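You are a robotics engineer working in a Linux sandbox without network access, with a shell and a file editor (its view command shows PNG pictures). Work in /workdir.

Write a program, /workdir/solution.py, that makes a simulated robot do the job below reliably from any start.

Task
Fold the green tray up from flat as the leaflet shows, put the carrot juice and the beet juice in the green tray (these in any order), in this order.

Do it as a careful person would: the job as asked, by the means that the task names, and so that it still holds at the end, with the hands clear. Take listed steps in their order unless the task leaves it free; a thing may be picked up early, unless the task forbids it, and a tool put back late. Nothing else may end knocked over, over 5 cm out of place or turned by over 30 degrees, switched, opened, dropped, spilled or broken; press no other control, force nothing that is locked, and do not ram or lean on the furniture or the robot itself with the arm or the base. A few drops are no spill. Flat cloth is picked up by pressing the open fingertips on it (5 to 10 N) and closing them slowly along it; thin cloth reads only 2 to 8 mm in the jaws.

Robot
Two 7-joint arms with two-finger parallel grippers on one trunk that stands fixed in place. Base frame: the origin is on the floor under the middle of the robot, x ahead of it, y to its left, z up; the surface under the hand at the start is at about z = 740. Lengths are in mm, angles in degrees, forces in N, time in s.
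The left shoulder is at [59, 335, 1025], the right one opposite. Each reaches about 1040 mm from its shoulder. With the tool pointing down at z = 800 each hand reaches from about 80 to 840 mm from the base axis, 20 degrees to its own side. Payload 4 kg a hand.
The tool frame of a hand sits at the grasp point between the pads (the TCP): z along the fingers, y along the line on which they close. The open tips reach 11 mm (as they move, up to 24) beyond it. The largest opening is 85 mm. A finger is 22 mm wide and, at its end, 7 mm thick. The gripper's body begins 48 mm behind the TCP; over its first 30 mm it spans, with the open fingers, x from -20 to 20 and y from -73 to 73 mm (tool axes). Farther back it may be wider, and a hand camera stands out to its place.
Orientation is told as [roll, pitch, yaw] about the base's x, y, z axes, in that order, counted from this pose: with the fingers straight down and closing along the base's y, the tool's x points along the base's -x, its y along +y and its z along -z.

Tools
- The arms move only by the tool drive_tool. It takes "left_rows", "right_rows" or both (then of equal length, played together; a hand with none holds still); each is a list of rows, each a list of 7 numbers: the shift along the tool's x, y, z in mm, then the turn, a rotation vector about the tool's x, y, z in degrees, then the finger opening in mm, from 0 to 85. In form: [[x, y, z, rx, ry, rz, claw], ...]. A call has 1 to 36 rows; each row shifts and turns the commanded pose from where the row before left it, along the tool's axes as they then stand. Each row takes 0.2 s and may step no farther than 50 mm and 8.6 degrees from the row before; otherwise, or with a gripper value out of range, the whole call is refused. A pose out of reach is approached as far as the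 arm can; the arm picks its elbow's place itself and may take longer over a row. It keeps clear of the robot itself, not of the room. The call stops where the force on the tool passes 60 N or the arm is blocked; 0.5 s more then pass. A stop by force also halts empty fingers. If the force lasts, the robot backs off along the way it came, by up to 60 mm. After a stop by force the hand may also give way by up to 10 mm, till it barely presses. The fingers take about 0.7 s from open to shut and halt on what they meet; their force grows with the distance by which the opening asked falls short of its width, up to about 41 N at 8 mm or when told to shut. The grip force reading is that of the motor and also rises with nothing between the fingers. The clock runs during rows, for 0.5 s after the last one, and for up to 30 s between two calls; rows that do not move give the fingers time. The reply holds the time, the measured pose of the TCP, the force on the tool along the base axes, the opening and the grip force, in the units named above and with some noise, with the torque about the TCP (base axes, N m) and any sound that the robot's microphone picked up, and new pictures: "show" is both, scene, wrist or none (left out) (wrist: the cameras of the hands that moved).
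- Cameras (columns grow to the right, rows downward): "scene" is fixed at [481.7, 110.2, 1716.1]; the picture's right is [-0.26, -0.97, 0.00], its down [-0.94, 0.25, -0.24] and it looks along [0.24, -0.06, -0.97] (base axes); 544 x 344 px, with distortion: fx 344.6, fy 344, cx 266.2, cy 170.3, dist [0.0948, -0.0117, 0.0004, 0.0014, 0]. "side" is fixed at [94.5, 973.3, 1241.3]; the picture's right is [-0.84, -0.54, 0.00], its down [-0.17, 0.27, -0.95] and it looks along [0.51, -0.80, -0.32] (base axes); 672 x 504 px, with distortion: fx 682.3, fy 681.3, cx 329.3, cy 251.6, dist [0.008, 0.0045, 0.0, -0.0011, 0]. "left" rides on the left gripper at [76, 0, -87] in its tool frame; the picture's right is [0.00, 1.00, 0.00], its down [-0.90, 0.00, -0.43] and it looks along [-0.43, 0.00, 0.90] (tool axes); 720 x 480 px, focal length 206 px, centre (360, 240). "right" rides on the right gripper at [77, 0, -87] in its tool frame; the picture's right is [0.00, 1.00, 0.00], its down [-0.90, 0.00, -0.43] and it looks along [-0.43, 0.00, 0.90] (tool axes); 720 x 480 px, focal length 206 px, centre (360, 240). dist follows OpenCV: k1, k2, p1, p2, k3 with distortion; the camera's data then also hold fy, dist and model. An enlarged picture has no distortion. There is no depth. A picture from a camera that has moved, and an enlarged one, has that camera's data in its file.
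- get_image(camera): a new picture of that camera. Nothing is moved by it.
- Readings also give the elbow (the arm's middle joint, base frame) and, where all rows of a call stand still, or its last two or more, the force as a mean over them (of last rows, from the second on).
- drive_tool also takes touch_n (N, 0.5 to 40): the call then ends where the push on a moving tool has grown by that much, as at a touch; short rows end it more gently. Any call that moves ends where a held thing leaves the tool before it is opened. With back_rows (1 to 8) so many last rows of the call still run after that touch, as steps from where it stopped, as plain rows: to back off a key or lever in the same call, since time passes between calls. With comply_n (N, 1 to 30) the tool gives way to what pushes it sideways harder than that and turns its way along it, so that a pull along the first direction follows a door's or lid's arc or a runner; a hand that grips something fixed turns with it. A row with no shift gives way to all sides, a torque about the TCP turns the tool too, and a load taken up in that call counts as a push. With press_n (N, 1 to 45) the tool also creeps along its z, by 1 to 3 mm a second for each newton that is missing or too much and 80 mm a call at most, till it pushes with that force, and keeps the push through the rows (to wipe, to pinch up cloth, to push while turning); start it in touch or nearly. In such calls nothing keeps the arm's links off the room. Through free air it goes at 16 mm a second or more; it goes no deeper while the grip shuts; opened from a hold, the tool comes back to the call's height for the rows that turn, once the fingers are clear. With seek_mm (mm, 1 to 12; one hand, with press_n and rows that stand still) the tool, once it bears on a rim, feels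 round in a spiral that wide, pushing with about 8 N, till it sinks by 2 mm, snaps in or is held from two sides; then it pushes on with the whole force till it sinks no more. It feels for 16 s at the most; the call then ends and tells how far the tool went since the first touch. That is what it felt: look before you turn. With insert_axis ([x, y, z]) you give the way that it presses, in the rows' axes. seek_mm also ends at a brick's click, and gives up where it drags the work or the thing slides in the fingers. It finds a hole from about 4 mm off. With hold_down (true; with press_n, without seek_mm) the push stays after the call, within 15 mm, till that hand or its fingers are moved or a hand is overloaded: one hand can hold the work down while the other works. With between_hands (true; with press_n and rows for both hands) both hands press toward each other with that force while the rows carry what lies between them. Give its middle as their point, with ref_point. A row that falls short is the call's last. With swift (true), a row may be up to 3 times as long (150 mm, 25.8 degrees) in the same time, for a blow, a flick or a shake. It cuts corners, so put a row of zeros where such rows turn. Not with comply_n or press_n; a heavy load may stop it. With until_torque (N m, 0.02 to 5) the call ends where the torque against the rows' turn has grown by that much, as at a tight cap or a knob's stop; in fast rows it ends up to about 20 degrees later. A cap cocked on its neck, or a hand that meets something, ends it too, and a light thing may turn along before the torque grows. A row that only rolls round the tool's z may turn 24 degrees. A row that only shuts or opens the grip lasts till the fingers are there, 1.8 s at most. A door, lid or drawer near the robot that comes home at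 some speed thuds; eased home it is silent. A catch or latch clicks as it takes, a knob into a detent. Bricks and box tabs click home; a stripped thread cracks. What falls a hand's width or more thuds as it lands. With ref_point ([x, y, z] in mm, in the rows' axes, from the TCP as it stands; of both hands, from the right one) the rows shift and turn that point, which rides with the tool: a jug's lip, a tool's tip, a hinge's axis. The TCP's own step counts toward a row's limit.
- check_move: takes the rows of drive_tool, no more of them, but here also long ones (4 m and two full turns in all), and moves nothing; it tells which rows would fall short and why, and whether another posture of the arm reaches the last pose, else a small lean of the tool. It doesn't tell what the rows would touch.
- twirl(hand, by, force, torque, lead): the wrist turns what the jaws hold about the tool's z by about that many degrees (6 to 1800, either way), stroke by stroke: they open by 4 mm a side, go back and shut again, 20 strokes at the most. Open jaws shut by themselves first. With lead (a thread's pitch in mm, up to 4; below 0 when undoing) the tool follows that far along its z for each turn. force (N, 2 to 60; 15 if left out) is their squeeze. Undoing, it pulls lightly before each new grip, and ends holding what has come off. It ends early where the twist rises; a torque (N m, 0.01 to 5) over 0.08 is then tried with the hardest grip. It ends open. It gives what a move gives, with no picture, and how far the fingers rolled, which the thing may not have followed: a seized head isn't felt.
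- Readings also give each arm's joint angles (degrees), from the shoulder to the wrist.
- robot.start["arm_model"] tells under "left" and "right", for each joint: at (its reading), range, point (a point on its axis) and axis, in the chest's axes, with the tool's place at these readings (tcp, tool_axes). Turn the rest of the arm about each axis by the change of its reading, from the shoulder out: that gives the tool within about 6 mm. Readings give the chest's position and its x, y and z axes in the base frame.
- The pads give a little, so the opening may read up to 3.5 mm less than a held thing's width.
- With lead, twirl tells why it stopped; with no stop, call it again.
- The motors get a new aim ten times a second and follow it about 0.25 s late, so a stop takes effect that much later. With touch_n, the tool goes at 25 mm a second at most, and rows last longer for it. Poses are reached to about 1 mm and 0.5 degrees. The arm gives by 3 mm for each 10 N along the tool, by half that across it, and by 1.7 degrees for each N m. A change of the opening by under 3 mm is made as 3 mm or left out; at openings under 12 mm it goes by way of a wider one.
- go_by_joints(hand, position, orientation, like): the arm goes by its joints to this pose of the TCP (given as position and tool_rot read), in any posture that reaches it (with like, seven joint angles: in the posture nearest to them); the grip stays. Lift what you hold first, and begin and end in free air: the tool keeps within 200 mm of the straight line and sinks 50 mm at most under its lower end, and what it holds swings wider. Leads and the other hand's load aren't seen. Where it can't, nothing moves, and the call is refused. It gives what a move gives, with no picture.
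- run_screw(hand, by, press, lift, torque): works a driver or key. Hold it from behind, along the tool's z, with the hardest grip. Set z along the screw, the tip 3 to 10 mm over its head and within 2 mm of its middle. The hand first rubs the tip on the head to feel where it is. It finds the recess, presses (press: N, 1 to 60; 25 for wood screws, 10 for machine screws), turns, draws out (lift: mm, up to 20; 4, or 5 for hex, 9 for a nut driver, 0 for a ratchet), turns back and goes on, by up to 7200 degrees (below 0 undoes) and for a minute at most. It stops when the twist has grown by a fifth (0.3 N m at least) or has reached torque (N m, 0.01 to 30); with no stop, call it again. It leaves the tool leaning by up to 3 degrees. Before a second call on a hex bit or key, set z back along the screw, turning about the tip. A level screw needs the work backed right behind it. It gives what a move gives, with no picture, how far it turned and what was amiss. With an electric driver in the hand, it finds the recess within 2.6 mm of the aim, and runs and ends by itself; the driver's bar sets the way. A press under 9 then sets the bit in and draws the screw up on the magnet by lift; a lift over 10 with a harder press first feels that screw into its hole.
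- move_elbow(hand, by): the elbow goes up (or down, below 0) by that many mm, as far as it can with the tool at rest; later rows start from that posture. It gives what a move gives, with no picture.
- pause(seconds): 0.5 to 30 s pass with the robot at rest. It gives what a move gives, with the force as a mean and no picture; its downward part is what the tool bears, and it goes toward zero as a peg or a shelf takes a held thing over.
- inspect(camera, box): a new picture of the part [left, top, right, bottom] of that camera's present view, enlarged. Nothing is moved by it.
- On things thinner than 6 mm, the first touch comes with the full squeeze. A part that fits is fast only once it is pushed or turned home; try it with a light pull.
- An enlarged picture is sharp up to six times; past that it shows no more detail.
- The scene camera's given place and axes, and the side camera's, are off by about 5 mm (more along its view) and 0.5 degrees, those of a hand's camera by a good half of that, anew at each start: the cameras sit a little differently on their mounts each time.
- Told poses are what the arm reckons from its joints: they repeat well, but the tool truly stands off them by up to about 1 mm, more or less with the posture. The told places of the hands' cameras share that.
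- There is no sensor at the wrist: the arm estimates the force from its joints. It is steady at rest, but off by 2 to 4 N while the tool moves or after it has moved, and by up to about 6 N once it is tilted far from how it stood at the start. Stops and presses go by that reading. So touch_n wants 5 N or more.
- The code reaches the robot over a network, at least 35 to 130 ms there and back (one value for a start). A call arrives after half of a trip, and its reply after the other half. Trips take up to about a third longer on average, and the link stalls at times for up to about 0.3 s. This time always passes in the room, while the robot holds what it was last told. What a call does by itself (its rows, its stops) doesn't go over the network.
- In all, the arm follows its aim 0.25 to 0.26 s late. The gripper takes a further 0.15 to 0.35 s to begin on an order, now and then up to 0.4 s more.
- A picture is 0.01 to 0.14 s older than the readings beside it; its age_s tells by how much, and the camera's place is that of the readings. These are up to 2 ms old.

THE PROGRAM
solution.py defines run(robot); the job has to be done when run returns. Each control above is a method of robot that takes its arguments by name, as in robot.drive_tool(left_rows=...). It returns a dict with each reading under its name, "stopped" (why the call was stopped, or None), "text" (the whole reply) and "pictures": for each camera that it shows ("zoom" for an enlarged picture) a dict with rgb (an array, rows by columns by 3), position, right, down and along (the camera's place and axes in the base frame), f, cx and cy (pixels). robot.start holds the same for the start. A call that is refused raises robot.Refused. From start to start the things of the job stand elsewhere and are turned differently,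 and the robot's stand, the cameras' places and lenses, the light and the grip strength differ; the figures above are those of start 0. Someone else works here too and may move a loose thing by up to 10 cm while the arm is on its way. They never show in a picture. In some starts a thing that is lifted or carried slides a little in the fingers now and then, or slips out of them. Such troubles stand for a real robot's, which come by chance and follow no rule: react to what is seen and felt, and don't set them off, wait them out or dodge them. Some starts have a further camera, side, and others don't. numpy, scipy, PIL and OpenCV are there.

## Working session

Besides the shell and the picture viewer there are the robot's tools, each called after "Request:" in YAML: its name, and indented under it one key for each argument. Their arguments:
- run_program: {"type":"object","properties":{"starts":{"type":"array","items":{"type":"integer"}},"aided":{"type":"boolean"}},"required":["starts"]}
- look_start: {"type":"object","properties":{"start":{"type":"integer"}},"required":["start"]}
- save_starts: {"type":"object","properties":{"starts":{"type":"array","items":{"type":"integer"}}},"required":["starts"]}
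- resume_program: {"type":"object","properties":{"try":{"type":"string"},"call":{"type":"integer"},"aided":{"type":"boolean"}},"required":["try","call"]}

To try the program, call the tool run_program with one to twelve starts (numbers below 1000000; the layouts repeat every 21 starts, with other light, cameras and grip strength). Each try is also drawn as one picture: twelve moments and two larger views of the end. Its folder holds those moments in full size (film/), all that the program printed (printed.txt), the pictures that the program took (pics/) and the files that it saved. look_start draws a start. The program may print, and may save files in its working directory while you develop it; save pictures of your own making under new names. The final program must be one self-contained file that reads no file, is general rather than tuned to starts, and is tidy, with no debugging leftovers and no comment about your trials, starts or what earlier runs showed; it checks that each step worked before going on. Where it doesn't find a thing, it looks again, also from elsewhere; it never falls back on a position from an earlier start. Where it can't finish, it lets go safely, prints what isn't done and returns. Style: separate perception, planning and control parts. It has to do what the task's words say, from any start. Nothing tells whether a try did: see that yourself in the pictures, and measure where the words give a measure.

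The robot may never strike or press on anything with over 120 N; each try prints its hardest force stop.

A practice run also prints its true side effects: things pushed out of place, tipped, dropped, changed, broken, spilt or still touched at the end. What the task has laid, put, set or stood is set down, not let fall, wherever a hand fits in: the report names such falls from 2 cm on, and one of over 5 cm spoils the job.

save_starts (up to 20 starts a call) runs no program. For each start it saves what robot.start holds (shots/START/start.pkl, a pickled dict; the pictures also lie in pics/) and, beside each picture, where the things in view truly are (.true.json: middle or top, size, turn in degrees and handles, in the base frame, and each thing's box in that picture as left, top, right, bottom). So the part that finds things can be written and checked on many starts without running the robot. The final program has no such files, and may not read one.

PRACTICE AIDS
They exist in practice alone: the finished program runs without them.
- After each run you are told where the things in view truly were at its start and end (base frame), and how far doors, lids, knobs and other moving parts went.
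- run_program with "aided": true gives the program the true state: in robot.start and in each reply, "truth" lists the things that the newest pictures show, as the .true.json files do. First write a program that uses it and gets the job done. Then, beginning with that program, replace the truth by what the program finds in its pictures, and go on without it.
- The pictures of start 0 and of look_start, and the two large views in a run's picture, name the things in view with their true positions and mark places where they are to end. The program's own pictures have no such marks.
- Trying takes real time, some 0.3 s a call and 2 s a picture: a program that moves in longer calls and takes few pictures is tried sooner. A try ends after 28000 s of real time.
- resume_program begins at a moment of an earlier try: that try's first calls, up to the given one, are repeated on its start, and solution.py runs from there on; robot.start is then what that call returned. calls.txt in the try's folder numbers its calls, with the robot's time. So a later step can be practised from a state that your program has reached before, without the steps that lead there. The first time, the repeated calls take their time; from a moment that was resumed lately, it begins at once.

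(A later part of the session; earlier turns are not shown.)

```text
truly, parts that move: green tray front wall turns from 90 (shut) to 0 (open) degrees: -0 at the start, -0 to 165.9 on the way, 90.6 at the end; green tray left front ear turns from 90 (shut) to 0 (open) degrees: -0 at the start, -79.8 to 162.3 on the way, 89.5 at the end; green tray right front ear turns from 90 (shut) to 0 (open) degrees: -0 at the start, -79.8 to 172 on the way, 89.5 at the end; green tray left back ear turns from 90 (shut) to 0 (open) degrees: 0 at the start, -76.1 to 160.7 on the way, 89.5 at the end; green tray left outer wall turns from 90 (shut) to 0 (open) degrees: 0 at the start, 0 to 90.5 on the way, 89.5 at the end; green tray right outer wall turns from 90 (shut) to 0 (open) degrees: 0 at the start, 0 to 90.5 on the way, 89.5 at the end; green tray left wall top turns from 90 (shut) to 0 (open) degrees: -0 at the start, -0.8 to 103.8 on the way, 88.4 at the end; green tray right wall top turns from 90 (shut) to 0 (open) degrees: -0 at the start, -0 to 103.5 on the way, 88.4 at the end
The tray is folded and holds both juices.

start 80023: the program ran to its end; ended at 670 s after 374 calls; force stops 0; side effects: none; picture: runs/083_start80023/film.png
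truly, at the start (base frame, mm): green tray middle [629.0, -70.0, 741.0], turned -64.0 degrees; carrot juice middle [791.0, -39.0, 806.0], turned -174.0 degrees; green tray inside top [632.0, -69.0, 742.0], turned -64.0 degrees; beet juice middle [869.0, -277.0, 806.0], turned 91.0 degrees; juicing bowl middle [640.0, -379.0, 776.0], turned 0.0 degrees; wiper cage middle [575.0, -513.0, 765.0], turned -90.0 degrees; green tray left inner wall middle [552.0, 85.0, 741.0], turned to -0.0 degrees (shut 90.0, open 0.0); green tray right front ear middle [607.0, -207.0, 741.0], turned to -0.0 degrees (shut 90.0, open 0.0); green tray left wall top middle [564.0, 60.0, 741.0], turned to -0.0 degrees (shut 90.0, open 0.0); cone strainer middle [706.0, -512.0, 768.0], turned -90.0 degrees; green tray left outer wall middle [577.0, 35.0, 741.0], turned to 0.0 degrees (shut 90.0, open 0.0); green tray left back ear middle [651.0, 67.0, 741.0], turned to 0.0 degrees (shut 90.0, open 0.0); green tray right inner wall middle [705.0, -225.0, 741.0], turned to -0.0 degrees (shut 90.0, open 0.0); green tray left front ear middle [507.0, -5.0, 741.0], turned to -0.0 degrees (shut 90.0, open 0.0); green tray right wall top middle [693.0, -201.0, 741.0], turned to -0.0 degrees (shut 90.0, open 0.0); green tray right outer wall middle [681.0, -175.0, 741.0], turned to 0.0 degrees (shut 90.0, open 0.0)
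truly, at the end (base frame, mm): green tray middle [539.0, 36.0, 741.0], turned -84.0 degrees; carrot juice middle [544.0, -12.0, 808.0], turned -174.0 degrees; green tray inside top [543.0, 37.0, 742.0], turned -84.0 degrees; beet juice middle [531.0, 83.0, 808.0], turned 91.0 degrees; green tray left wall top middle [529.0, 125.0, 793.0], turned to 88.8 degrees (shut 90.0, open 0.0); green tray left front ear middle [497.0, 121.0, 766.0], turned to 89.5 degrees (shut 90.0, open 0.0); green tray left outer wall middle [529.0, 127.0, 767.0], turned to 89.5 degrees (shut 90.0, open 0.0); green tray left inner wall middle [529.0, 122.0, 767.0], turned to 90.4 degrees (shut 90.0, open 0.0); wiper cage middle [575.0, -513.0, 765.0], turned -90.0 degrees; juicing bowl middle [640.0, -379.0, 776.0], turned 0.0 degrees; green tray left back ear middle [561.0, 128.0, 766.0], turned to 89.5 degrees (shut 90.0, open 0.0); green tray right wall top middle [549.0, -52.0, 793.0], turned to 88.7 degrees (shut 90.0, open 0.0); green tray right front ear middle [517.0, -55.0, 766.0], turned to 89.5 degrees (shut 90.0, open 0.0); green tray right outer wall middle [549.0, -54.0, 767.0], turned to 89.5 degrees (shut 90.0, open 0.0); green tray front wall middle [483.0, 30.0, 767.0], turned to 89.4 degrees (shut 90.0, open 0.0); green tray right inner wall middle [548.0, -49.0, 768.0], turned to 90.5 degrees (shut 90.0, open 0.0)
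truly, parts that move: green tray left inner wall turns from 90 (shut) to 0 (open) degrees: -0 at the start, -0 to 104.2 on the way, 90.4 at the end; green tray right front ear turns from 90 (shut) to 0 (open) degrees: -0 at the start, -77.1 to 170.1 on the way, 89.5 at the end; green tray left wall top turns from 90 (shut) to 0 (open) degrees: -0 at the start, -0.1 to 103.4 on the way, 88.8 at the end; green tray left outer wall turns from 90 (shut) to 0 (open) degrees: 0 at the start, 0 to 90.4 on the way, 89.5 at the end; green tray left back ear turns from 90 (shut) to 0 (open) degrees: 0 at the start, -74.4 to 158.3 on the way, 89.5 at the end; green tray right inner wall turns from 90 (shut) to 0 (open) degrees: -0 at the start, -0 to 106.6 on the way, 90.5 at the end; green tray left front ear turns from 90 (shut) to 0 (open) degrees: -0 at the start, -77.1 to 164.9 on the way, 89.5 at the end; green tray right wall top turns from 90 (shut) to 0 (open) degrees: -0 at the start, -0 to 103.3 on the way, 88.7 at the end
The tray is folded and holds both juices.
```

View /workdir/runs/083_start80020/film.png

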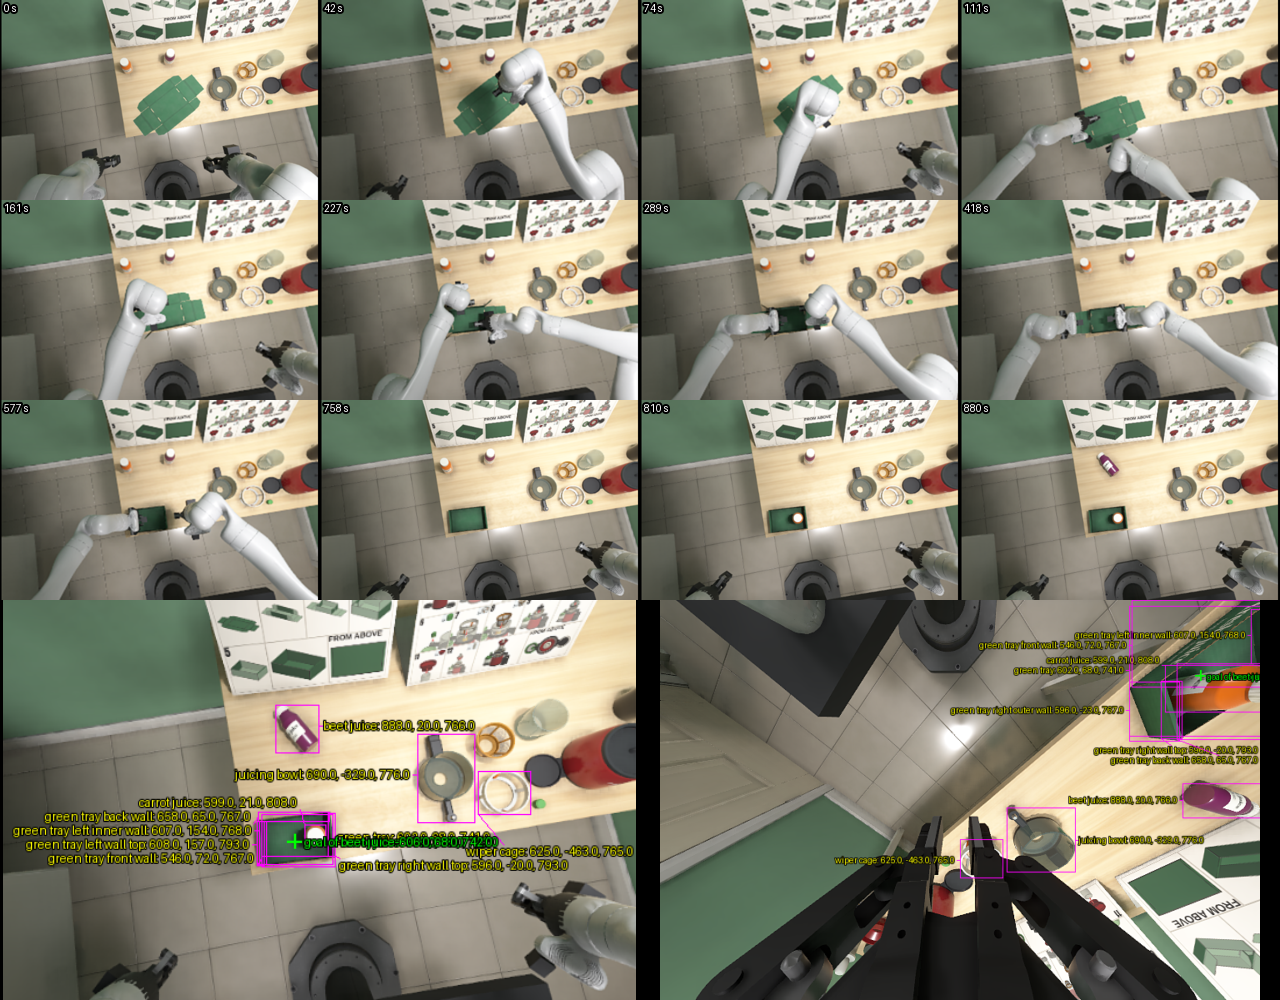

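```bash
cd /workdir && cmp solution.py dev/final_077.py && echo same; wc -l src/*.py; ls runs/083_start80020; tail -n 110 runs/083_start80020/calls.txt | cut -c1-200
```

```text
same
  122 src/00_head.py
  260 src/10_models.py
  133 src/20_view.py
  172 src/21_tray.py
   77 src/22_table.py
   99 src/23_bottle.py
  107 src/24_eyes.py
  276 src/30_steps.py
  149 src/31_room.py
   75 src/32_bottles.py
  136 src/40_arms.py
  343 src/50_job.py
 1949 total
calls.txt
film
film.png
pics
printed.txt
solution.py
369 662.2 s drive_tool
370 663.7 s drive_tool
371 664.9 s drive_tool
372 664.9 s inspect
373 665.0 s get_image
374 665.1 s get_image
375 676.0 s go_by_joints
376 677.0 s drive_tool
377 678.2 s drive_tool
378 680.1 s drive_tool
379 681.1 s drive_tool
380 683.5 s drive_tool
381 686.4 s drive_tool
382 688.8 s drive_tool
383 690.3 s drive_tool
384 691.9 s drive_tool
385 693.1 s drive_tool
386 693.1 s inspect
387 693.2 s get_image
388 693.3 s get_image
389 694.8 s drive_tool
390 696.1 s drive_tool
391 697.8 s drive_tool
392 698.8 s drive_tool
393 701.3 s drive_tool
394 704.3 s drive_tool
395 706.6 s drive_tool
396 708.0 s drive_tool
397 709.7 s drive_tool
398 710.9 s drive_tool
399 711.0 s inspect
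400 711.0 s get_image
401 711.1 s get_image
402 722.1 s go_by_joints
403 723.0 s drive_tool
404 724.1 s drive_tool
405 725.9 s drive_tool
406 726.9 s drive_tool
407 729.4 s drive_tool
408 732.4 s drive_tool
409 734.7 s drive_tool
410 736.3 s drive_tool
411 738.6 s drive_tool
412 739.7 s drive_tool
413 739.8 s inspect
414 739.8 s get_image
415 739.9 s get_image
416 750.1 s go_by_joints
417 751.0 s drive_tool
418 752.0 s drive_tool
419 754.3 s drive_tool
420 757.1 s go_by_joints
421 758.1 s drive_tool
422 758.1 s get_image
423 771.4 s go_by_joints
424 772.9 s drive_tool
425 774.0 s drive_tool
426 774.1 s inspect
427 774.1 s get_image
428 776.3 s drive_tool
429 776.4 s inspect
430 776.4 s get_image
431 777.2 s drive_tool
432 779.4 s drive_tool
433 781.0 s drive_tool
434 783.4 s drive_tool
435 786.7 s drive_tool
436 786.7 s inspect
437 786.8 s get_image
438 787.7 s drive_tool
439 792.4 s drive_tool
440 793.8 s drive_tool
441 795.5 s drive_tool
442 797.0 s drive_tool
443 809.2 s go_by_joints
444 810.2 s drive_tool
445 810.3 s get_image
446 813.8 s go_by_joints
447 814.7 s drive_tool
448 814.8 s get_image
449 818.1 s go_by_joints
450 819.1 s drive_tool
451 830.9 s go_by_joints
452 832.3 s drive_tool
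453 833.5 s drive_tool
454 833.5 s inspect
455 833.6 s get_image
456 835.5 s drive_tool
457 835.5 s inspect
458 835.6 s get_image
459 836.6 s drive_tool
460 838.7 s drive_tool
461 840.3 s drive_tool
462 842.5 s drive_tool
463 844.3 s drive_tool
464 846.0 s drive_tool
465 847.3 s drive_tool
466 857.6 s go_by_joints
467 858.5 s drive_tool
468 858.6 s get_image
469 862.4 s go_by_joints
470 863.3 s drive_tool
471 863.4 s get_image
472 866.7 s go_by_joints
473 867.7 s drive_tool
474 872.8 s go_by_joints
475 874.3 s drive_tool
476 874.3 s get_image
477 878.6 s go_by_joints
478 879.5 s drive_tool
```

```bash
cd /workdir && cat src/00_head.py src/32_bottles.py src/31_room.py
```

```text
"""Folds the green tray up from its flat blank and stands both juice bottles in it.

One hand presses the tray's floor on the table while the other folds: long walls, ears, then
each end rolled over the ears until its tabs catch.  Every step is checked in the pictures
against a model of the folded card and is repeated where it did not take.

Lengths are in mm, angles in degrees, forces in N.  The tray's own frame has u along its
length towards the robot's right, v across it away from the robot, and z up from the table.
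"""
import re
from collections import namedtuple
from functools import partial
from itertools import product

import cv2
import numpy as np
from scipy.spatial.transform import Rotation

HANDS = ("left", "right")
U, V, Z = np.eye(3)


class GiveUp(Exception):
    """The job cannot be finished."""


class Setback(Exception):
    """A step did not go as planned and has to be begun again."""


# ======================================================================== geometry

def sin(degrees):
    return np.sin(np.radians(degrees))


def cos(degrees):
    return np.cos(np.radians(degrees))


def dot(a, b):
    return (a * b).sum(-1)


def unit(v):
    return v / np.maximum(np.linalg.norm(v, axis=-1, keepdims=True), 1e-9)


def heading(degrees):
    return np.array([cos(degrees), sin(degrees), 0.0])


def azimuth(v):
    return np.degrees(np.arctan2(v[..., 1], v[..., 0]))


def angle_between(a, b):
    return np.degrees(np.arccos(np.clip(dot(a, b), -1, 1)))


def angle_about(a, b, axis):
    return np.degrees(np.arctan2(dot(np.cross(a, b), axis), dot(a, b)))


def turn(axis, degrees):
    """Rotation matrix, or a stack of them for an array of angles."""
    return Rotation.from_rotvec(np.multiply.outer(np.radians(degrees), unit(axis))).as_matrix()


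def grid(*axes):
    return np.stack(np.meshgrid(*axes, indexing="ij"), -1).reshape(-1, len(axes)).astype(float)


def along_outline(polygon, spacing):
    """Evenly spread points on a closed polygon and the direction of the side each lies on."""
    points, directions = [], []
    for a, b in zip(polygon, np.roll(polygon, -1, 0)):
        count = int(round(np.linalg.norm(b - a) / spacing))
        points += [a + (b - a) * (i + 0.5) / count for i in range(count)]
        directions += [unit(b - a)] * count
    return np.reshape(points, (-1, 3)), np.reshape(directions, (-1, 3))


def tool_axes(camera_side, lean_towards=U, lean=0.0):
    """Tool axes with the fingers down, the camera on the given side and the wrist leant over."""
    upright = np.column_stack([camera_side, np.cross(-Z, camera_side), -Z])
    return turn(np.cross(Z, lean_towards), lean) @ upright


FINGERS_DOWN = tool_axes(-U)


def axes_from_reading(roll_pitch_yaw):
    return Rotation.from_euler("xyz", roll_pitch_yaw, degrees=True).as_matrix() @ FINGERS_DOWN


def reading_from_axes(axes):
    return Rotation.from_matrix(axes @ FINGERS_DOWN.T).as_euler("xyz", degrees=True)


class Pose(namedtuple("Pose", "point axes opening")):
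    def shifted(self, by):
        return self._replace(point=self.point + by)

    def drawn_back(self, by):
        return self.shifted(-by * self.axes[:, 2])

    def opened(self, opening):
        return self._replace(opening=opening)

    def at_least(self, height):
        return self.shifted(max(height - self.point[2], 0) * Z)

    def gap(self, other):
        """Distance and angle to another pose."""
        turned = Rotation.from_matrix(self.axes.T @ other.axes).magnitude()
        return np.linalg.norm(other.point - self.point), np.degrees(turned)

    def towards(self, other, share):
        turned = Rotation.from_rotvec(share * Rotation.from_matrix(self.axes.T @ other.axes).as_rotvec())
        return Pose(self.point + share * (other.point - self.point), self.axes @ turned.as_matrix(), other.opening)


# ======================================================================== planning: the bottles

GRIP_HEIGHT = 90.0          # above the bottle's foot, just under its shoulder
APPROACH = 110.0            # the hand comes in along its fingers from this far back
GRIP_OPENING = 20.0         # well under the neck's width, so that the fingers follow a bottle that slides
RELEASE_OPENING = 72.0
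HOPELESS = -30.0            # a grasp or a spot that is rated lower is not tried

Grasp = namedtuple("Grasp", "hand angle lean camera")   # the wrist leans from the bottle's axis towards a side


def grasp_pose(grasp, bottle, opening=85.0):
    side = bottle.sides(grasp.angle)
    fingers = -cos(grasp.lean) * bottle.axis - sin(grasp.lean) * side
    camera = grasp.camera * (sin(grasp.lean) * bottle.axis - cos(grasp.lean) * side)
    axes = np.column_stack([camera, np.cross(fingers, camera), fingers])
    return Pose(bottle.foot + GRIP_HEIGHT * bottle.axis, axes, opening)


def route_margin(hand, poses, obstacles, level):
    route = stacked(poses)
    centres, radii = hand_spheres(route)
    return min(margin(hand, route, obstacles), (centres[..., 2] - radii).min() - level + 5, AMPLE)


def standing_room(spot, obstacles):
    """How far a bottle at a spot would stand from the other one and from the table's edge."""
    return min(thing.distance(spot.middle) if isinstance(thing, Bottle) else thing.inside(spot.foot)
               for thing in obstacles) - BOTTLE_RADIUS


def choose_set_down(grasp, held, tray, obstacles):
    """The spot in the tray and the grasp's angle there, with their rating."""
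    choices = []
    for u, v in grid([-47, 47], [-14, 0, 14]):
        spot = Bottle(tray.origin + tray.axes @ [u, v, CARD], Z)
        room = standing_room(spot, obstacles)
        for angle in np.arange(0, 360, 20) if room > 3 else ():
            turned = grasp._replace(angle=angle)
            pose = grasp_pose(turned, spot, RELEASE_OPENING)
            route = [pose, pose.shifted(80 * Z), pose.drawn_back(60), pose.drawn_back(APPROACH)]
            spare = min(route_margin(grasp.hand, route, obstacles + [tray], tray.level), room)
            distance, swing = held.gap(pose)
            choices.append((spare - swing / 30 - distance / 200 - abs(v) / 14, turned, spot))
    return max(choices, key=lambda choice: choice[0], default=(-np.inf, None, None))


def choose_grasp(bottle, tray, obstacles, failed):
    """The best grasp of a bottle from which it can also be stood in the tray, with its rating."""
    if bottle.upright:
        ways = [(angle, lean, 1) for angle, lean in grid(np.arange(0, 360, 15), [15, 30, 45, 58, 70])]
    else:
        ways = grid([-25, 0, 25], [45, 60, 75, 87], [1, -1])
    rated = []
    for grasp in (Grasp(hand, *way) for hand in HANDS for way in ways):
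        pose = grasp_pose(grasp, bottle)
        route = [pose, pose.shifted(80 * Z), pose.drawn_back(APPROACH / 2), pose.drawn_back(APPROACH)]
        comfort = (arm_margins(grasp.hand, stacked(route)).max() - abs(grasp.lean - 42)) / 10 - 3 * failed.count(grasp)
        rated.append((route_margin(grasp.hand, route, obstacles + [tray], tray.level) + comfort, grasp))
    rated.sort(key=lambda pair: -pair[0])
    return max(((rating + choose_set_down(grasp, grasp_pose(grasp, bottle), tray, obstacles)[0] - AMPLE, grasp)
                for rating, grasp in rated[:12]), key=lambda pair: pair[0])


def carry_route(hand, start, end, level, obstacles):
    """The lowest level way from start to end that clears things, and the tray even if the bottle slides to its cap."""
    for height in (WALL + 45, 125, 160):
        ends = [within_reach(hand, pose.at_least(level + GRIP_HEIGHT + height)) for pose in (start, end)]
        way = stacked([ends[0].towards(ends[1], share) for share in np.linspace(0, 1, 12)]).opened(2 * BOTTLE_RADIUS)
        load = way.point[:, None] - np.outer([GRIP_HEIGHT - BOTTLE_RADIUS, 0], Z)
        room = min(obstacle.distance(load).min() for obstacle in obstacles) - BOTTLE_RADIUS
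        if min(room, margin(hand, way, obstacles)) > ENOUGH:
            break
    return ends

# ======================================================================== planning: reach and room
# A margin is the least of the mm of reach, degrees of joint travel and mm of room to spare.

AMPLE, ENOUGH = 14.0, 4.0
SWIVELS = (25.0, 12.0, 38.0)


def stacked(poses):
    return Pose(np.array([p.point for p in poses]), np.array([p.axes for p in poses]), max(p.opening for p in poses))


def placed(route, origins, axes):
    """A stacked route in the tray's frame as it lies in the base frame for each of many places."""
    return Pose(origins[:, None] + route.point @ axes.swapaxes(1, 2), axes[:, None] @ route.axes, route.opening)


def arm_margins(hand, route):
    """For each swivel of the elbow, the arm's margin along a stacked route."""
    margins = []
    for rank, swivel in enumerate(SWIVELS):
        joints, reach = arm_posture(hand, route, swivel)
        travel = (JOINT_LIMITS - np.abs(joints)).min(-1) - 6 - 2 * rank
        wraps = np.ptp(joints[..., 6], axis=-1) > 200
        margins.append(np.minimum(np.minimum(travel, reach).min(-1) - 100 * wraps, 2 * AMPLE - rank))
    return np.array(margins)


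def margin(hand, route, obstacles):
    centres, radii = hand_spheres(route)
    distances = [obstacle.distance(centres) for obstacle in obstacles] + [distance_to_parked(other_hand(hand), centres)]
    return np.minimum(arm_margins(hand, route).max(0), (np.min(distances, 0) - radii).min((-1, -2)))


def within_reach(hand, pose):
    """The pose, drawn level towards the shoulder if it lies too far out."""
    inwards = unit((SHOULDER * MIRROR[hand] - pose.point) * [1, 1, 0])
    for _ in range(40):
        if arm_posture(hand, pose, SWIVELS[0])[1] > AMPLE:
            break
        pose = pose._replace(point=pose.point + 5 * inwards)
    return pose


def outermost(poses):
    """Those poses of a route that lie farthest out, low and high, in eight directions."""
    points = np.array([pose.point for pose in poses])
    directions = [heading(a) + rise * Z for a, rise in grid(np.arange(0, 360, 45), [-0.3, 0.3])]
    chosen = []
    for index in sorted({int((points @ direction).argmax()) for direction in directions}):
        if all(np.linalg.norm(points[index] - points[other]) > 12 for other in chosen):
            chosen.append(index)
    return [poses[index] for index in chosen]


def work_poses(step, stance):
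    """The poses of a step's first go."""
    return [pose for stroke in step.strokes(stance, Tray(0.0, {}), 0) for pose in stroke.poses]


def slide_grips():
    """Open fingers that press on the floor's middle."""
    return [Grip(hand, tips_at(np.zeros(3), tool_axes(camera), 85), 4) for camera in (-V, V) for hand in HANDS]


class Sites:
    """Many places for the tray at once, rated for the work that is to be done there."""

    def __init__(self, places, table, obstacles):
        self.places, self.table, self.obstacles = places, table, obstacles
        self.origins = np.column_stack([places[:, :2], np.full(len(places), table.level)])
        self.axes = turn(Z, places[:, 2])

    def only(self, keep):
        return Sites(self.places[keep], self.table, self.obstacles)

    def points(self, points):
        return self.origins[:, None] + np.asarray(points) @ self.axes.swapaxes(1, 2)

    def hand_margin(self, hand, poses):
        return margin(hand, placed(stacked(poses), self.origins, self.axes), self.obstacles)

    def card_room(self, tray):
        rim = self.points(tray.rim(20.0))
        return np.min([obstacle.distance(rim).min(-1) for obstacle in self.obstacles], 0)

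    def footing(self):
        return self.table.inside(self.points(PANELS["floor"].outline)).min(-1)

    def stance_margin(self, step, stance):
        poses = work_poses(step, stance)
        margins = [self.hand_margin(stance.hand, outermost(poses)),
                   self.hand_margin(stance.holder.hand, [stance.holder.pose])]
        scraping = [p.point + side * (p.opening + PAD_THICKNESS) / 2 * p.axes[:, 1] for p in poses for side in (-1, 1)
                    if p.point[2] < finger_reach(p.opening) and np.hypot(*p.point[:2]) > 90]
        if scraping:        # the pads must not catch on the table's edge
            inside = self.table.inside(self.points(scraping))
            margins.append(np.maximum(inside.min(-1) + 8, -inside.max(-1) - PAD_HALF_WIDTH - 2))
        return np.min(margins, 0)

    def stance_margins(self, step):
        """One row for each of the step's stances; earlier ones are slightly preferred."""
        return np.array([np.minimum(self.stance_margin(step, stance), AMPLE) - 0.3 * rank
                         for rank, stance in enumerate(step.stances())])


def site_of(tray, table, obstacles):
    return Sites(tray.place[None], table, obstacles)


def choose_stance(step, site, attempt=0):
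    """The best stance and its margin; after every second failed attempt, the next best that has enough."""
    margins = site.stance_margins(step)[:, 0]
    chosen = np.argsort(-margins)[attempt // 2 % max((margins > ENOUGH).sum(), 1)]
    return list(step.stances())[chosen], margins[chosen]


def choose_slide(steps, tray, table, obstacles):
    """Where to slide the tray for the next steps and with which grip; None to leave it.

    A place is rated by the margin of the next step; what later steps lack there, which would
    call for a further slide, and the length of the slide count against it.
    """
    here = site_of(tray, table, obstacles)
    shifts = grid(np.arange(-180, 181, 12), np.arange(-180, 181, 12), np.arange(-30, 31, 5))
    shifts = shifts[np.abs(shifts[:, 2]) <= np.hypot(*shifts[:, :2].T) / 5]    # it turns only while it slides
    sites = Sites(tray.place + shifts, table, obstacles)
    sites = sites.only((np.abs(sites.places[:, 2] + 90) < 65) & (np.hypot(*shifts[:, :2].T) < 190)
                       & (np.abs(sites.places[:, 1]) < 220) & (np.abs(sites.places[:, 0] - 540) < 150)
                       & (sites.footing() > ENOUGH) | ~shifts.any(1))
    room = min(here.card_room(tray)[0] - 2, 10)
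    for share in (1, 0.75, 0.5, 0.25, 0.1):
        way = Sites(tray.place + share * (sites.places - tray.place), table, obstacles)
        sites = sites.only(way.card_room(tray) > room)
    grips = slide_grips()
    slides = np.array([np.minimum(here.hand_margin(grip.hand, [grip.pose]), sites.hand_margin(grip.hand, [grip.pose]))
                       for grip in grips]).clip(None, AMPLE)
    moves = (sites.places - tray.place) * [1, 1, 2]
    moved = moves.any(1)
    rating = np.where(moved, np.minimum(slides.max(0), ENOUGH) - ENOUGH - 2 - np.linalg.norm(moves, axis=1) / 60, 0)
    rating += np.minimum(sites.footing(), AMPLE) / 4
    alive = np.ones(len(rating), bool)
    for order, step in enumerate(steps):
        margins = sites.only(alive).stance_margins(step).max(0)
        lack = AMPLE - margins + 2 * np.maximum(ENOUGH - margins, 0)
        rating[alive] -= lack if order == 0 else np.minimum(lack, 20) * 0.6 * 0.9 ** order
        alive &= rating > rating[alive].max() - 40
    best = np.flatnonzero(alive)[rating[alive].argmax()]
    return (sites.places[best], grips[slides[:, best].argmax()]) if moved[best] else None
```

```bash
cd /workdir && cat src/50_job.py src/40_arms.py
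```

```text
# ======================================================================== the job

def watch_pose(hand, axes, opening):
    """In the tray's frame: from here a hand's camera sees its own half of the tray."""
    camera, side = axes[:, 0], 1 if hand == "right" else -1
    return Pose(side * (70 + 50 * abs(camera[0])) * U - 55 * camera + CROSSING * Z, axes, opening)


class Job:
    def __init__(self, robot):
        self.arms = Arms(robot)
        self.eyes = Eyes(robot, self.arms)
        self.steps = folding_steps()
        self.holder = None
        self.settled = False        # whether the tray has been given a place to be folded at
        self.filled = []            # the juices that stood in the tray at the last look

    # ------------------------------------------------------------ looking

    def clear_hands(self):
        for hand in sorted(HANDS, key=lambda hand: hand in self.arms.pressing):
            self.arms.park(hand)
        self.holder = None

    def watch(self, hand, axes, opening=20):
        self.arms.travel(hand, self.eyes.tray.to_base(watch_pose(hand, axes, opening)))

    def look(self, hands, outcomes=()):
        """Updates tray and bottles from the scene camera and the cameras of these hands."""
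        heights = {hand: camera_point(self.arms.pose(hand))[2] - self.arms.level for hand in hands}
        views = [self.eyes.close_up()] + [self.eyes.view(hand) for hand in hands if heights[hand] > 115]
        self.eyes.track_bottles(views)
        if not self.eyes.track_tray(views, outcomes):
            self.look_afresh(outcomes)
            raise Setback("the tray was not where it had been")

    def look_afresh(self, outcomes=()):
        """Looks at the whole table from above, and if need be from the hands; returns the juices that were seen."""
        self.clear_hands()
        views = [self.eyes.view("scene")]
        for hand in (None, *HANDS):
            if hand:
                self.watch(hand, tool_axes(-V))
                views.append(self.eyes.view(hand))
                self.arms.park(hand)
            seen = self.eyes.track_bottles(views)
            found = self.eyes.track_tray(views, outcomes)
            if found and len(seen) == len(JUICES) and all(bottle.upright for bottle in self.eyes.bottles.values()):
                break
        if not found:
            raise GiveUp("the tray cannot be made out any more")
        return seen

    def survey(self):
        """Finds the blank, feels for the table, calibrates the cameras on the blank and maps the table."""
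        eyes = self.eyes
        for attempt in range(6):
            try:
                self.clear_hands()
                if eyes.find_blank([eyes.view(name) for name in (("scene", *HANDS) if attempt % 2 else ("scene",))]):
                    views = self.views_of_blank()
                    if eyes.calibrate(views, 0.8 - 0.07 * attempt):
                        eyes.map_table(views)
                        return
            except Setback as setback:
                print(f"Could not survey the table yet: {setback}.")
        raise GiveUp("the green blank was not found")

    def views_of_blank(self):
        """Two views from each hand, the nearer of which also feels for the table, and one from above."""
        eyes, views = self.eyes, []
        farther, nearer = sorted(HANDS, key=lambda hand: eyes.tray["y"] * MIRROR[hand][1])
        for hand in (farther, nearer):
            for camera in (U * MIRROR[hand][1], -V):
                self.watch(hand, tool_axes(camera), 0)
                views.append(eyes.view(hand))
            if hand == nearer:
                if not eyes.find_blank(views[-1:]):
                    raise Setback("the blank is not where it was")
                self.feel_level(hand)
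            self.arms.park(hand)
        return views + [eyes.close_up()]

    def feel_level(self, hand):
        arms, eyes = self.arms, self.eyes
        floor = eyes.tray.to_base(tips_at(np.zeros(3), tool_axes(-V), 0))
        arms.follow(hand, [within_reach(hand, floor.shifted(height * Z)) for height in (150, 70)])
        if not arms.feel(hand, arms.aim[hand].shifted(-150 * Z), 8):
            raise Setback("the table was not felt")
        arms.level = arms.pose(hand).point[2] - finger_reach(0) - CARD
        eyes.tray = Tray(arms.level, eyes.tray.values)

    # ------------------------------------------------------------ folding

    def site(self):
        return site_of(self.eyes.tray, self.eyes.table, self.eyes.obstacles())

    def take_hold(self, grip):
        """Presses the floor down, after a last look from just above it."""
        arms, eyes = self.arms, self.eyes
        arms.park(other_hand(grip.hand))
        self.holder = None
        pose = eyes.tray.to_base(grip.pose)
        arms.travel(grip.hand, pose, [pose])
        arms.follow(grip.hand, [within_reach(grip.hand, pose.shifted(130 * Z))])
        self.look([grip.hand])
        if pose.gap(eyes.tray.to_base(grip.pose))[0] > 12:
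            raise Setback("the tray has been moved")
        arms.press(grip.hand, eyes.tray.to_base(grip.pose), grip.depth)
        self.holder = grip

    def holds(self, grip):
        if self.holder is None or self.holder.hand != grip.hand or max(self.holder.pose.gap(grip.pose)) > 1:
            return False
        miss = self.arms.pose(grip.hand).point - self.eyes.tray.to_base(grip.pose).point
        return np.hypot(*miss[:2]) < 9 and self.arms.upward_force(grip.hand) > 8

    def slide(self, place, grip):
        self.take_hold(grip)
        tray = self.eyes.tray
        move = (place - tray.place) * [1.17, 1.17, 1.7]     # the fingers slip on the card
        aim = tray.changed(dict(zip(PLACE, tray.place + np.clip(move, [-250, -250, -36], [250, 250, 36]))))
        self.arms.follow(grip.hand, [aim.to_base(grip.pose).shifted(-grip.depth * Z)] * 2, 8, 3)
        self.holder = None
        self.eyes.tray = tray.changed(dict(zip(PLACE, place)))
        self.watch(grip.hand, grip.pose.axes, grip.pose.opening)
        self.look([grip.hand])

    def make_room(self, step, attempt):
        """Slides the tray till the step has the reach and room that it needs; the first slide looks far ahead."""
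        steps = [step] + [later for later in self.steps if later is not step]
        wanted = AMPLE - 2 if attempt == 3 else ENOUGH
        for _ in range(4):
            if self.settled and choose_stance(step, self.site())[1] > wanted:
                break
            slide = choose_slide(steps, self.eyes.tray, self.eyes.table, self.eyes.obstacles())
            if slide:
                self.slide(*slide)
            self.settled = True
            if not slide:
                break
        stance, spare = choose_stance(step, self.site(), attempt)
        if spare < -12:
            raise GiveUp(f"there is no room to {step.name}")
        return stance

    def work(self, step, stance, attempt):
        """One go at a step, with a look before and after it."""
        arms, eyes, hand = self.arms, self.eyes, stance.hand
        strokes = step.strokes(stance, eyes.tray, attempt)
        opening = strokes[0].poses[0].opening
        fresh = not self.holds(stance.holder)
        if fresh:
            self.take_hold(stance.holder)
        arms.travel(hand, eyes.tray.to_base(watch_pose(hand, stance.axes, opening)),
                    [eyes.tray.to_base(pose) for pose in outermost(work_poses(step, stance))])
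        if fresh:
            self.look(HANDS)
            if not self.holds(stance.holder):
                raise Setback("the floor is not held as it should be")
        tray, arms.heard = eyes.tray, ""
        try:
            arms.follow(hand, [within_reach(hand, tray.to_base(strokes[0].poses[0]).at_least(tray.level + 170))])
            for stroke in strokes:
                arms.perform(hand, stroke._replace(poses=[tray.to_base(pose) for pose in stroke.poses]))
            if step.sound not in arms.heard:
                raise Setback(f"no {step.sound} was heard")
            eyes.tray = tray.changed(step.result)
        except Setback:
            arms.set_opening(hand, max(opening, arms.aim[hand].opening))    # let go of what may be pinched
            raise
        finally:
            self.watch(hand, stance.axes, arms.aim[hand].opening)
            self.look(HANDS, step.outcomes)

    def achieve(self, step):
        for attempt in range(step.tries):
            if step.done(self.eyes.tray):
                return
            try:
                for needed in step.needs:
                    self.make_room(step, attempt)
                    self.achieve(needed)
                self.work(step, self.make_room(step, attempt), attempt)
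            except Setback as setback:
                print(f"Could not {step.name} yet: {setback}.")
        if not step.passable(self.eyes.tray):
            raise GiveUp(f"it was not possible to {step.name}")

    def fold(self):
        while self.steps:
            self.achieve(self.steps[0])
            self.steps.pop(0)

    # ------------------------------------------------------------ filling

    def holding_bottle(self, hand):
        return GRIP_OPENING + 6 < self.arms.pose(hand).opening < 2 * BOTTLE_RADIUS + 6

    def holding_body(self, hand):
        return abs(self.arms.pose(hand).opening - 2 * BOTTLE_RADIUS) < 5

    def pick_up(self, juice, grasp):
        """Closes in on a bottle, looking at it twice on the way, and grips it."""
        arms, eyes, hand = self.arms, self.eyes, grasp.hand
        pose = grasp_pose(grasp, eyes.bottles[juice])
        arms.travel(hand, pose.drawn_back(APPROACH), [pose])
        try:
            for back, tolerance in ((APPROACH, 20), (45, 10)):
                arms.follow(hand, [pose.drawn_back(back)] * 2, 25)
                seen = eyes.track_bottles([eyes.close_up(), eyes.view(hand)])
                pose, before = grasp_pose(grasp, eyes.bottles[juice]), pose
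                if juice not in seen or max(pose.gap(before)) > tolerance:
                    raise Setback("it is not where it was")
            arms.follow(hand, [pose.drawn_back(40)], 12)
            if arms.feel(hand, pose, 14):
                raise Setback("something is in the fingers' way")
            arms.set_opening(hand, GRIP_OPENING)
            if not self.holding_body(hand):
                raise Setback("the fingers did not shut on its body")
        except Setback:
            arms.set_opening(hand, 85)
            arms.follow(hand, [arms.aim[hand].drawn_back(60)], 20)
            raise

    def carry(self, juice, hand, goal):
        """Takes the held bottle to above a pose; if it has to be tipped on the way, it swings wide and goes higher."""
        arms = self.arms
        lifted, over = carry_route(hand, arms.aim[hand], goal, arms.level, self.eyes.obstacles(but=juice))
        arms.follow(hand, [arms.aim[hand].at_least(arms.level + GRIP_HEIGHT + 20), lifted], 15, laden=True)
        if angle_between(lifted.axes[2], over.axes[2]) > 30:
            high = arms.level + CROSSING + 70
            arms.follow(hand, [within_reach(hand, lifted.at_least(high))], 25, laden=True)
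            arms.travel(hand, over.at_least(high), [over, goal])
        arms.follow(hand, [over], 25, 6, laden=True)
        arms.confirm(hand, over)
        if not self.holding_bottle(hand):
            raise Setback("it slipped out of the fingers")

    def bring_over_tray(self, juice, grasp):
        """Carries the bottle over a free spot, following the tray if that is moved; returns the pose for the spot."""
        arms, eyes, hand = self.arms, self.eyes, grasp.hand
        for _ in range(3):
            tray = eyes.tray
            rating, turned, spot = choose_set_down(grasp, arms.aim[hand], tray, eyes.obstacles(but=juice))
            if rating < HOPELESS:
                break
            goal = grasp_pose(turned, spot, GRIP_OPENING)
            self.carry(juice, hand, goal)
            eyes.bottles[juice] = Bottle(arms.aim[hand].point - GRIP_HEIGHT * Z, Z)
            views = [eyes.close_up(), eyes.view(other_hand(hand))]
            eyes.track_bottles(views, but=juice)
            eyes.track_tray(views)
            if np.abs(eyes.tray.place - tray.place).max() < 12:
                return goal._replace(point=eyes.tray.origin + eyes.tray.axes @ tray.local(goal.point))
        raise Setback("there is no good spot for it")

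    def set_down(self, hand, pose):
        """Lowers the bottle till it bears on something, and lets go if that is at the right height."""
        arms = self.arms
        arms.follow(hand, [pose.at_least(arms.aim[hand].point[2])], 25, 6, laden=True)
        height = np.inf
        for force in (6, 8, 10):    # a touch high up counts only if it is felt there again
            touched = arms.feel(hand, pose.shifted(-8 * Z), force)
            height, before = arms.pose(hand).point[2] - pose.point[2], height
            if not touched or height < 5 or before - height < 3:
                break
        if not self.holding_bottle(hand):
            raise Setback("it slipped out of the fingers")
        if height > (35 if self.holding_body(hand) else 62):    # a bottle that has slid hangs lower
            raise Setback("something is in the way under it")
        arms.set_opening(hand, RELEASE_OPENING)
        arms.follow(hand, [arms.aim[hand].drawn_back(APPROACH)], 20)

    def move_bottle(self, juice, grasp):
        """Stands a bottle in the tray, or else puts it back where it was."""
        arms, hand = self.arms, grasp.hand
        self.pick_up(juice, grasp)
        start, bottle = arms.aim[hand], self.eyes.bottles[juice]
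        try:
            goal = self.bring_over_tray(juice, grasp)
            self.set_down(hand, goal)
            bottle = Bottle(goal.point - GRIP_HEIGHT * Z, Z)
        except Setback:
            if self.holding_bottle(hand):
                self.put_back(juice, hand, start)
            else:
                arms.set_opening(hand, RELEASE_OPENING)
            raise
        finally:
            self.eyes.bottles[juice] = bottle

    def put_back(self, juice, hand, pose):
        try:
            self.carry(juice, hand, pose)
            self.set_down(hand, pose)
        except Setback as setback:
            if self.holding_bottle(hand):
                raise GiveUp(f"the {juice} juice cannot be set down") from setback

    def fill(self):
        """Goes on till both bottles have been set down in the tray and are seen standing there."""
        eyes, tried, stood = self.eyes, [], set()
        for _ in range(10):
            try:
                self.filled = []
                seen = self.look_afresh()
                self.filled = [juice for juice in seen if eyes.tray.holds(eyes.bottles[juice])]
                stood -= set(seen) - set(self.filled)
                choices = [(*choose_grasp(eyes.bottles[juice], eyes.tray, eyes.obstacles(but=juice), tried), juice)
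                           for juice in seen if juice not in stood]
                if not choices:
                    return
                rating, grasp, juice = max(choices, key=lambda choice: choice[0])
                if rating < HOPELESS:
                    raise GiveUp(f"the {juice} juice cannot be reached")
                tried.append(grasp)
                self.move_bottle(juice, grasp)
                stood.add(juice)
                tried.clear()
            except Setback as setback:
                print(f"Could not put the juice in the tray yet: {setback}.")

    def unfinished(self):
        return [step.name for step in self.steps] + [f"put the {juice} juice in the tray"
                                                     for juice in JUICES if juice not in self.filled]


def run(robot):
    job = Job(robot)
    try:
        job.survey()
        job.fold()
        job.fill()
    except (GiveUp, robot.Refused) as trouble:
        print(f"Stopped: {trouble}.")
    try:
        job.clear_hands()
    except (Setback, robot.Refused) as trouble:
        print(f"The hands are not clear: {trouble}.")
    unfinished = job.unfinished()
    print("Not done: " + "; ".join(unfinished) + "." if unfinished else "The tray is folded and holds both juices.")

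# ======================================================================== control: the arms

MOST_ROWS = 36
CROSSING = 210.0            # height over the table at which the hands travel


def in_steps(start, poses, pace, swing):
    """The way through the poses, cut into steps no longer than pace and swing."""
    steps = []
    for pose in poses:
        distance, angle = start.gap(pose)
        count = max(int(np.ceil(max(distance / pace, angle / swing) - 1e-6)), 1)
        steps += [start.towards(pose, (i + 1) / count) for i in range(count)]
        start = pose
    return steps


def row_between(a, b):
    turned = Rotation.from_matrix(a.axes.T @ b.axes).as_rotvec(degrees=True)
    return [float(value) for value in (*a.axes.T @ (b.point - a.point), *turned, b.opening)]


class Arms:
    """Moves the hands through poses given in the base frame."""

    def __init__(self, robot):
        self.robot, self.reading = robot, robot.start
        self.aim = {hand: self.pose(hand) for hand in HANDS}
        self.level = STATED_LEVEL
        self.pressing = {}          # the pose that keeps a hand pressing on the tray's floor
        self.heard = ""

    def pose(self, hand):
        return measured_pose(self.reading, hand)

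    def upward_force(self, hand):
        return self.reading[hand + "_force"][2]

    def aim_where_it_is(self, hand):
        self.aim[hand] = self.pose(hand).opened(self.aim[hand].opening)

    def drive(self, hand, steps, **options):
        """One call; returns why it was stopped, if it was."""
        rows = [row_between(a, b) for a, b in zip([self.aim[hand]] + steps, steps)]
        self.reading = self.robot.drive_tool(**{hand + "_rows": rows}, **options)
        self.aim[hand] = steps[-1]
        self.heard += "".join(re.findall(r"heard:(.*)", self.reading["text"]))
        stopped = self.reading["stopped"]
        if "out of reach" in self.reading["text"]:
            self.aim_where_it_is(hand)
        if stopped:                 # a stop relaxes both hands
            for either in HANDS:
                self.aim_where_it_is(either)
            for holder, pose in self.pressing.items():
                if holder != hand:
                    self.drive(holder, in_steps(self.aim[holder], [pose], 5, 3)[:MOST_ROWS])
        return stopped

    def follow(self, hand, poses, pace=45.0, swing=8.0, laden=False, **options):
        """Drives through the poses; card that springs away from an unladen hand is no reason to stop."""
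        for _ in range(12):
            steps = in_steps(self.aim[hand], poses, pace, swing)
            stopped, done = self.drive(hand, steps[:MOST_ROWS], **options), MOST_ROWS
            if stopped and (laden or "left the tool" not in stopped):
                raise Setback(stopped)
            if stopped:
                row = re.search(r"row (\d+)", stopped)
                done = min(int(row[1]) if row else MOST_ROWS, len(steps) - 1)
            poses = steps[done:]
            if not poses:
                return
        raise Setback("the hand does not get on")

    def perform(self, hand, stroke):
        for _ in range(4):
            self.follow(hand, stroke.poses, stroke.pace)
            if self.pose(hand).opening <= stroke.until:
                break
        if self.upward_force(hand) > stroke.limit:
            raise Setback("the fingers bear on something")

    def feel(self, hand, pose, force):
        """Moves slowly towards a pose; True if the hand touched something on the way."""
        stopped = self.drive(hand, in_steps(self.aim[hand], [pose], 10, 3)[:MOST_ROWS], touch_n=force)
        return bool(stopped) and "left the tool" not in stopped

    def set_opening(self, hand, opening):
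        self.follow(hand, [self.aim[hand].opened(opening)] * 2)

    def rise(self, hand):
        self.pressing.pop(hand, None)
        if self.aim[hand].point[2] < self.level + CROSSING - 15:
            way = [self.aim[hand].at_least(self.level + height) for height in (110, 160, CROSSING)]
            self.follow(hand, way[:1] + [within_reach(hand, pose) for pose in way[1:]], 35)

    def travel(self, hand, pose, route=()):
        """Goes high over the table to above a pose, in a posture that suits the route from there on."""
        self.rise(hand)
        pose = within_reach(hand, pose.at_least(self.level + CROSSING))
        swivel = SWIVELS[arm_margins(hand, stacked([pose, *route])).argmax()]
        posture = arm_posture(hand, pose, swivel)[0]
        free = self.aim[hand].point[2] > self.level + CROSSING - 20      # a change of posture swings the hand about
        if free and np.abs(posture - self.reading[hand + "_joint angles"])[[2, 4, 6]].max() > 35:
            self.change_posture(hand, pose, posture)
        self.follow(hand, [pose] * 2)
        self.aim_where_it_is(hand)
        self.confirm(hand, pose)

    def confirm(self, hand, pose):
        distance, angle = self.aim[hand].gap(pose)
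        if distance > 20 or angle > 5:
            raise Setback("the hand fell short of its pose")

    def change_posture(self, hand, pose, posture):
        try:
            self.reading = self.robot.go_by_joints(hand=hand, position=pose.point.tolist(), like=posture.tolist(),
                                                   orientation=reading_from_axes(pose.axes).tolist())
        except self.robot.Refused:
            return
        self.aim_where_it_is(hand)

    def park(self, hand):
        spot = parking_pose(hand, self.aim[hand].opening)
        if np.linalg.norm(self.aim[hand].point - spot.point) > 30:
            self.travel(hand, spot)

    def press(self, hand, pose, depth):
        """Comes down on the tray's floor and keeps pressing on it."""
        self.follow(hand, [pose.shifted(75 * Z)])
        if self.feel(hand, pose.shifted(10 * Z), 9):
            raise Setback("something is in the way of the floor")
        self.follow(hand, [pose.shifted(-depth * Z)] * 2, 4)
        self.pressing[hand] = self.aim[hand]
        if self.upward_force(hand) < 3:
            raise Setback("the floor was not felt")
```

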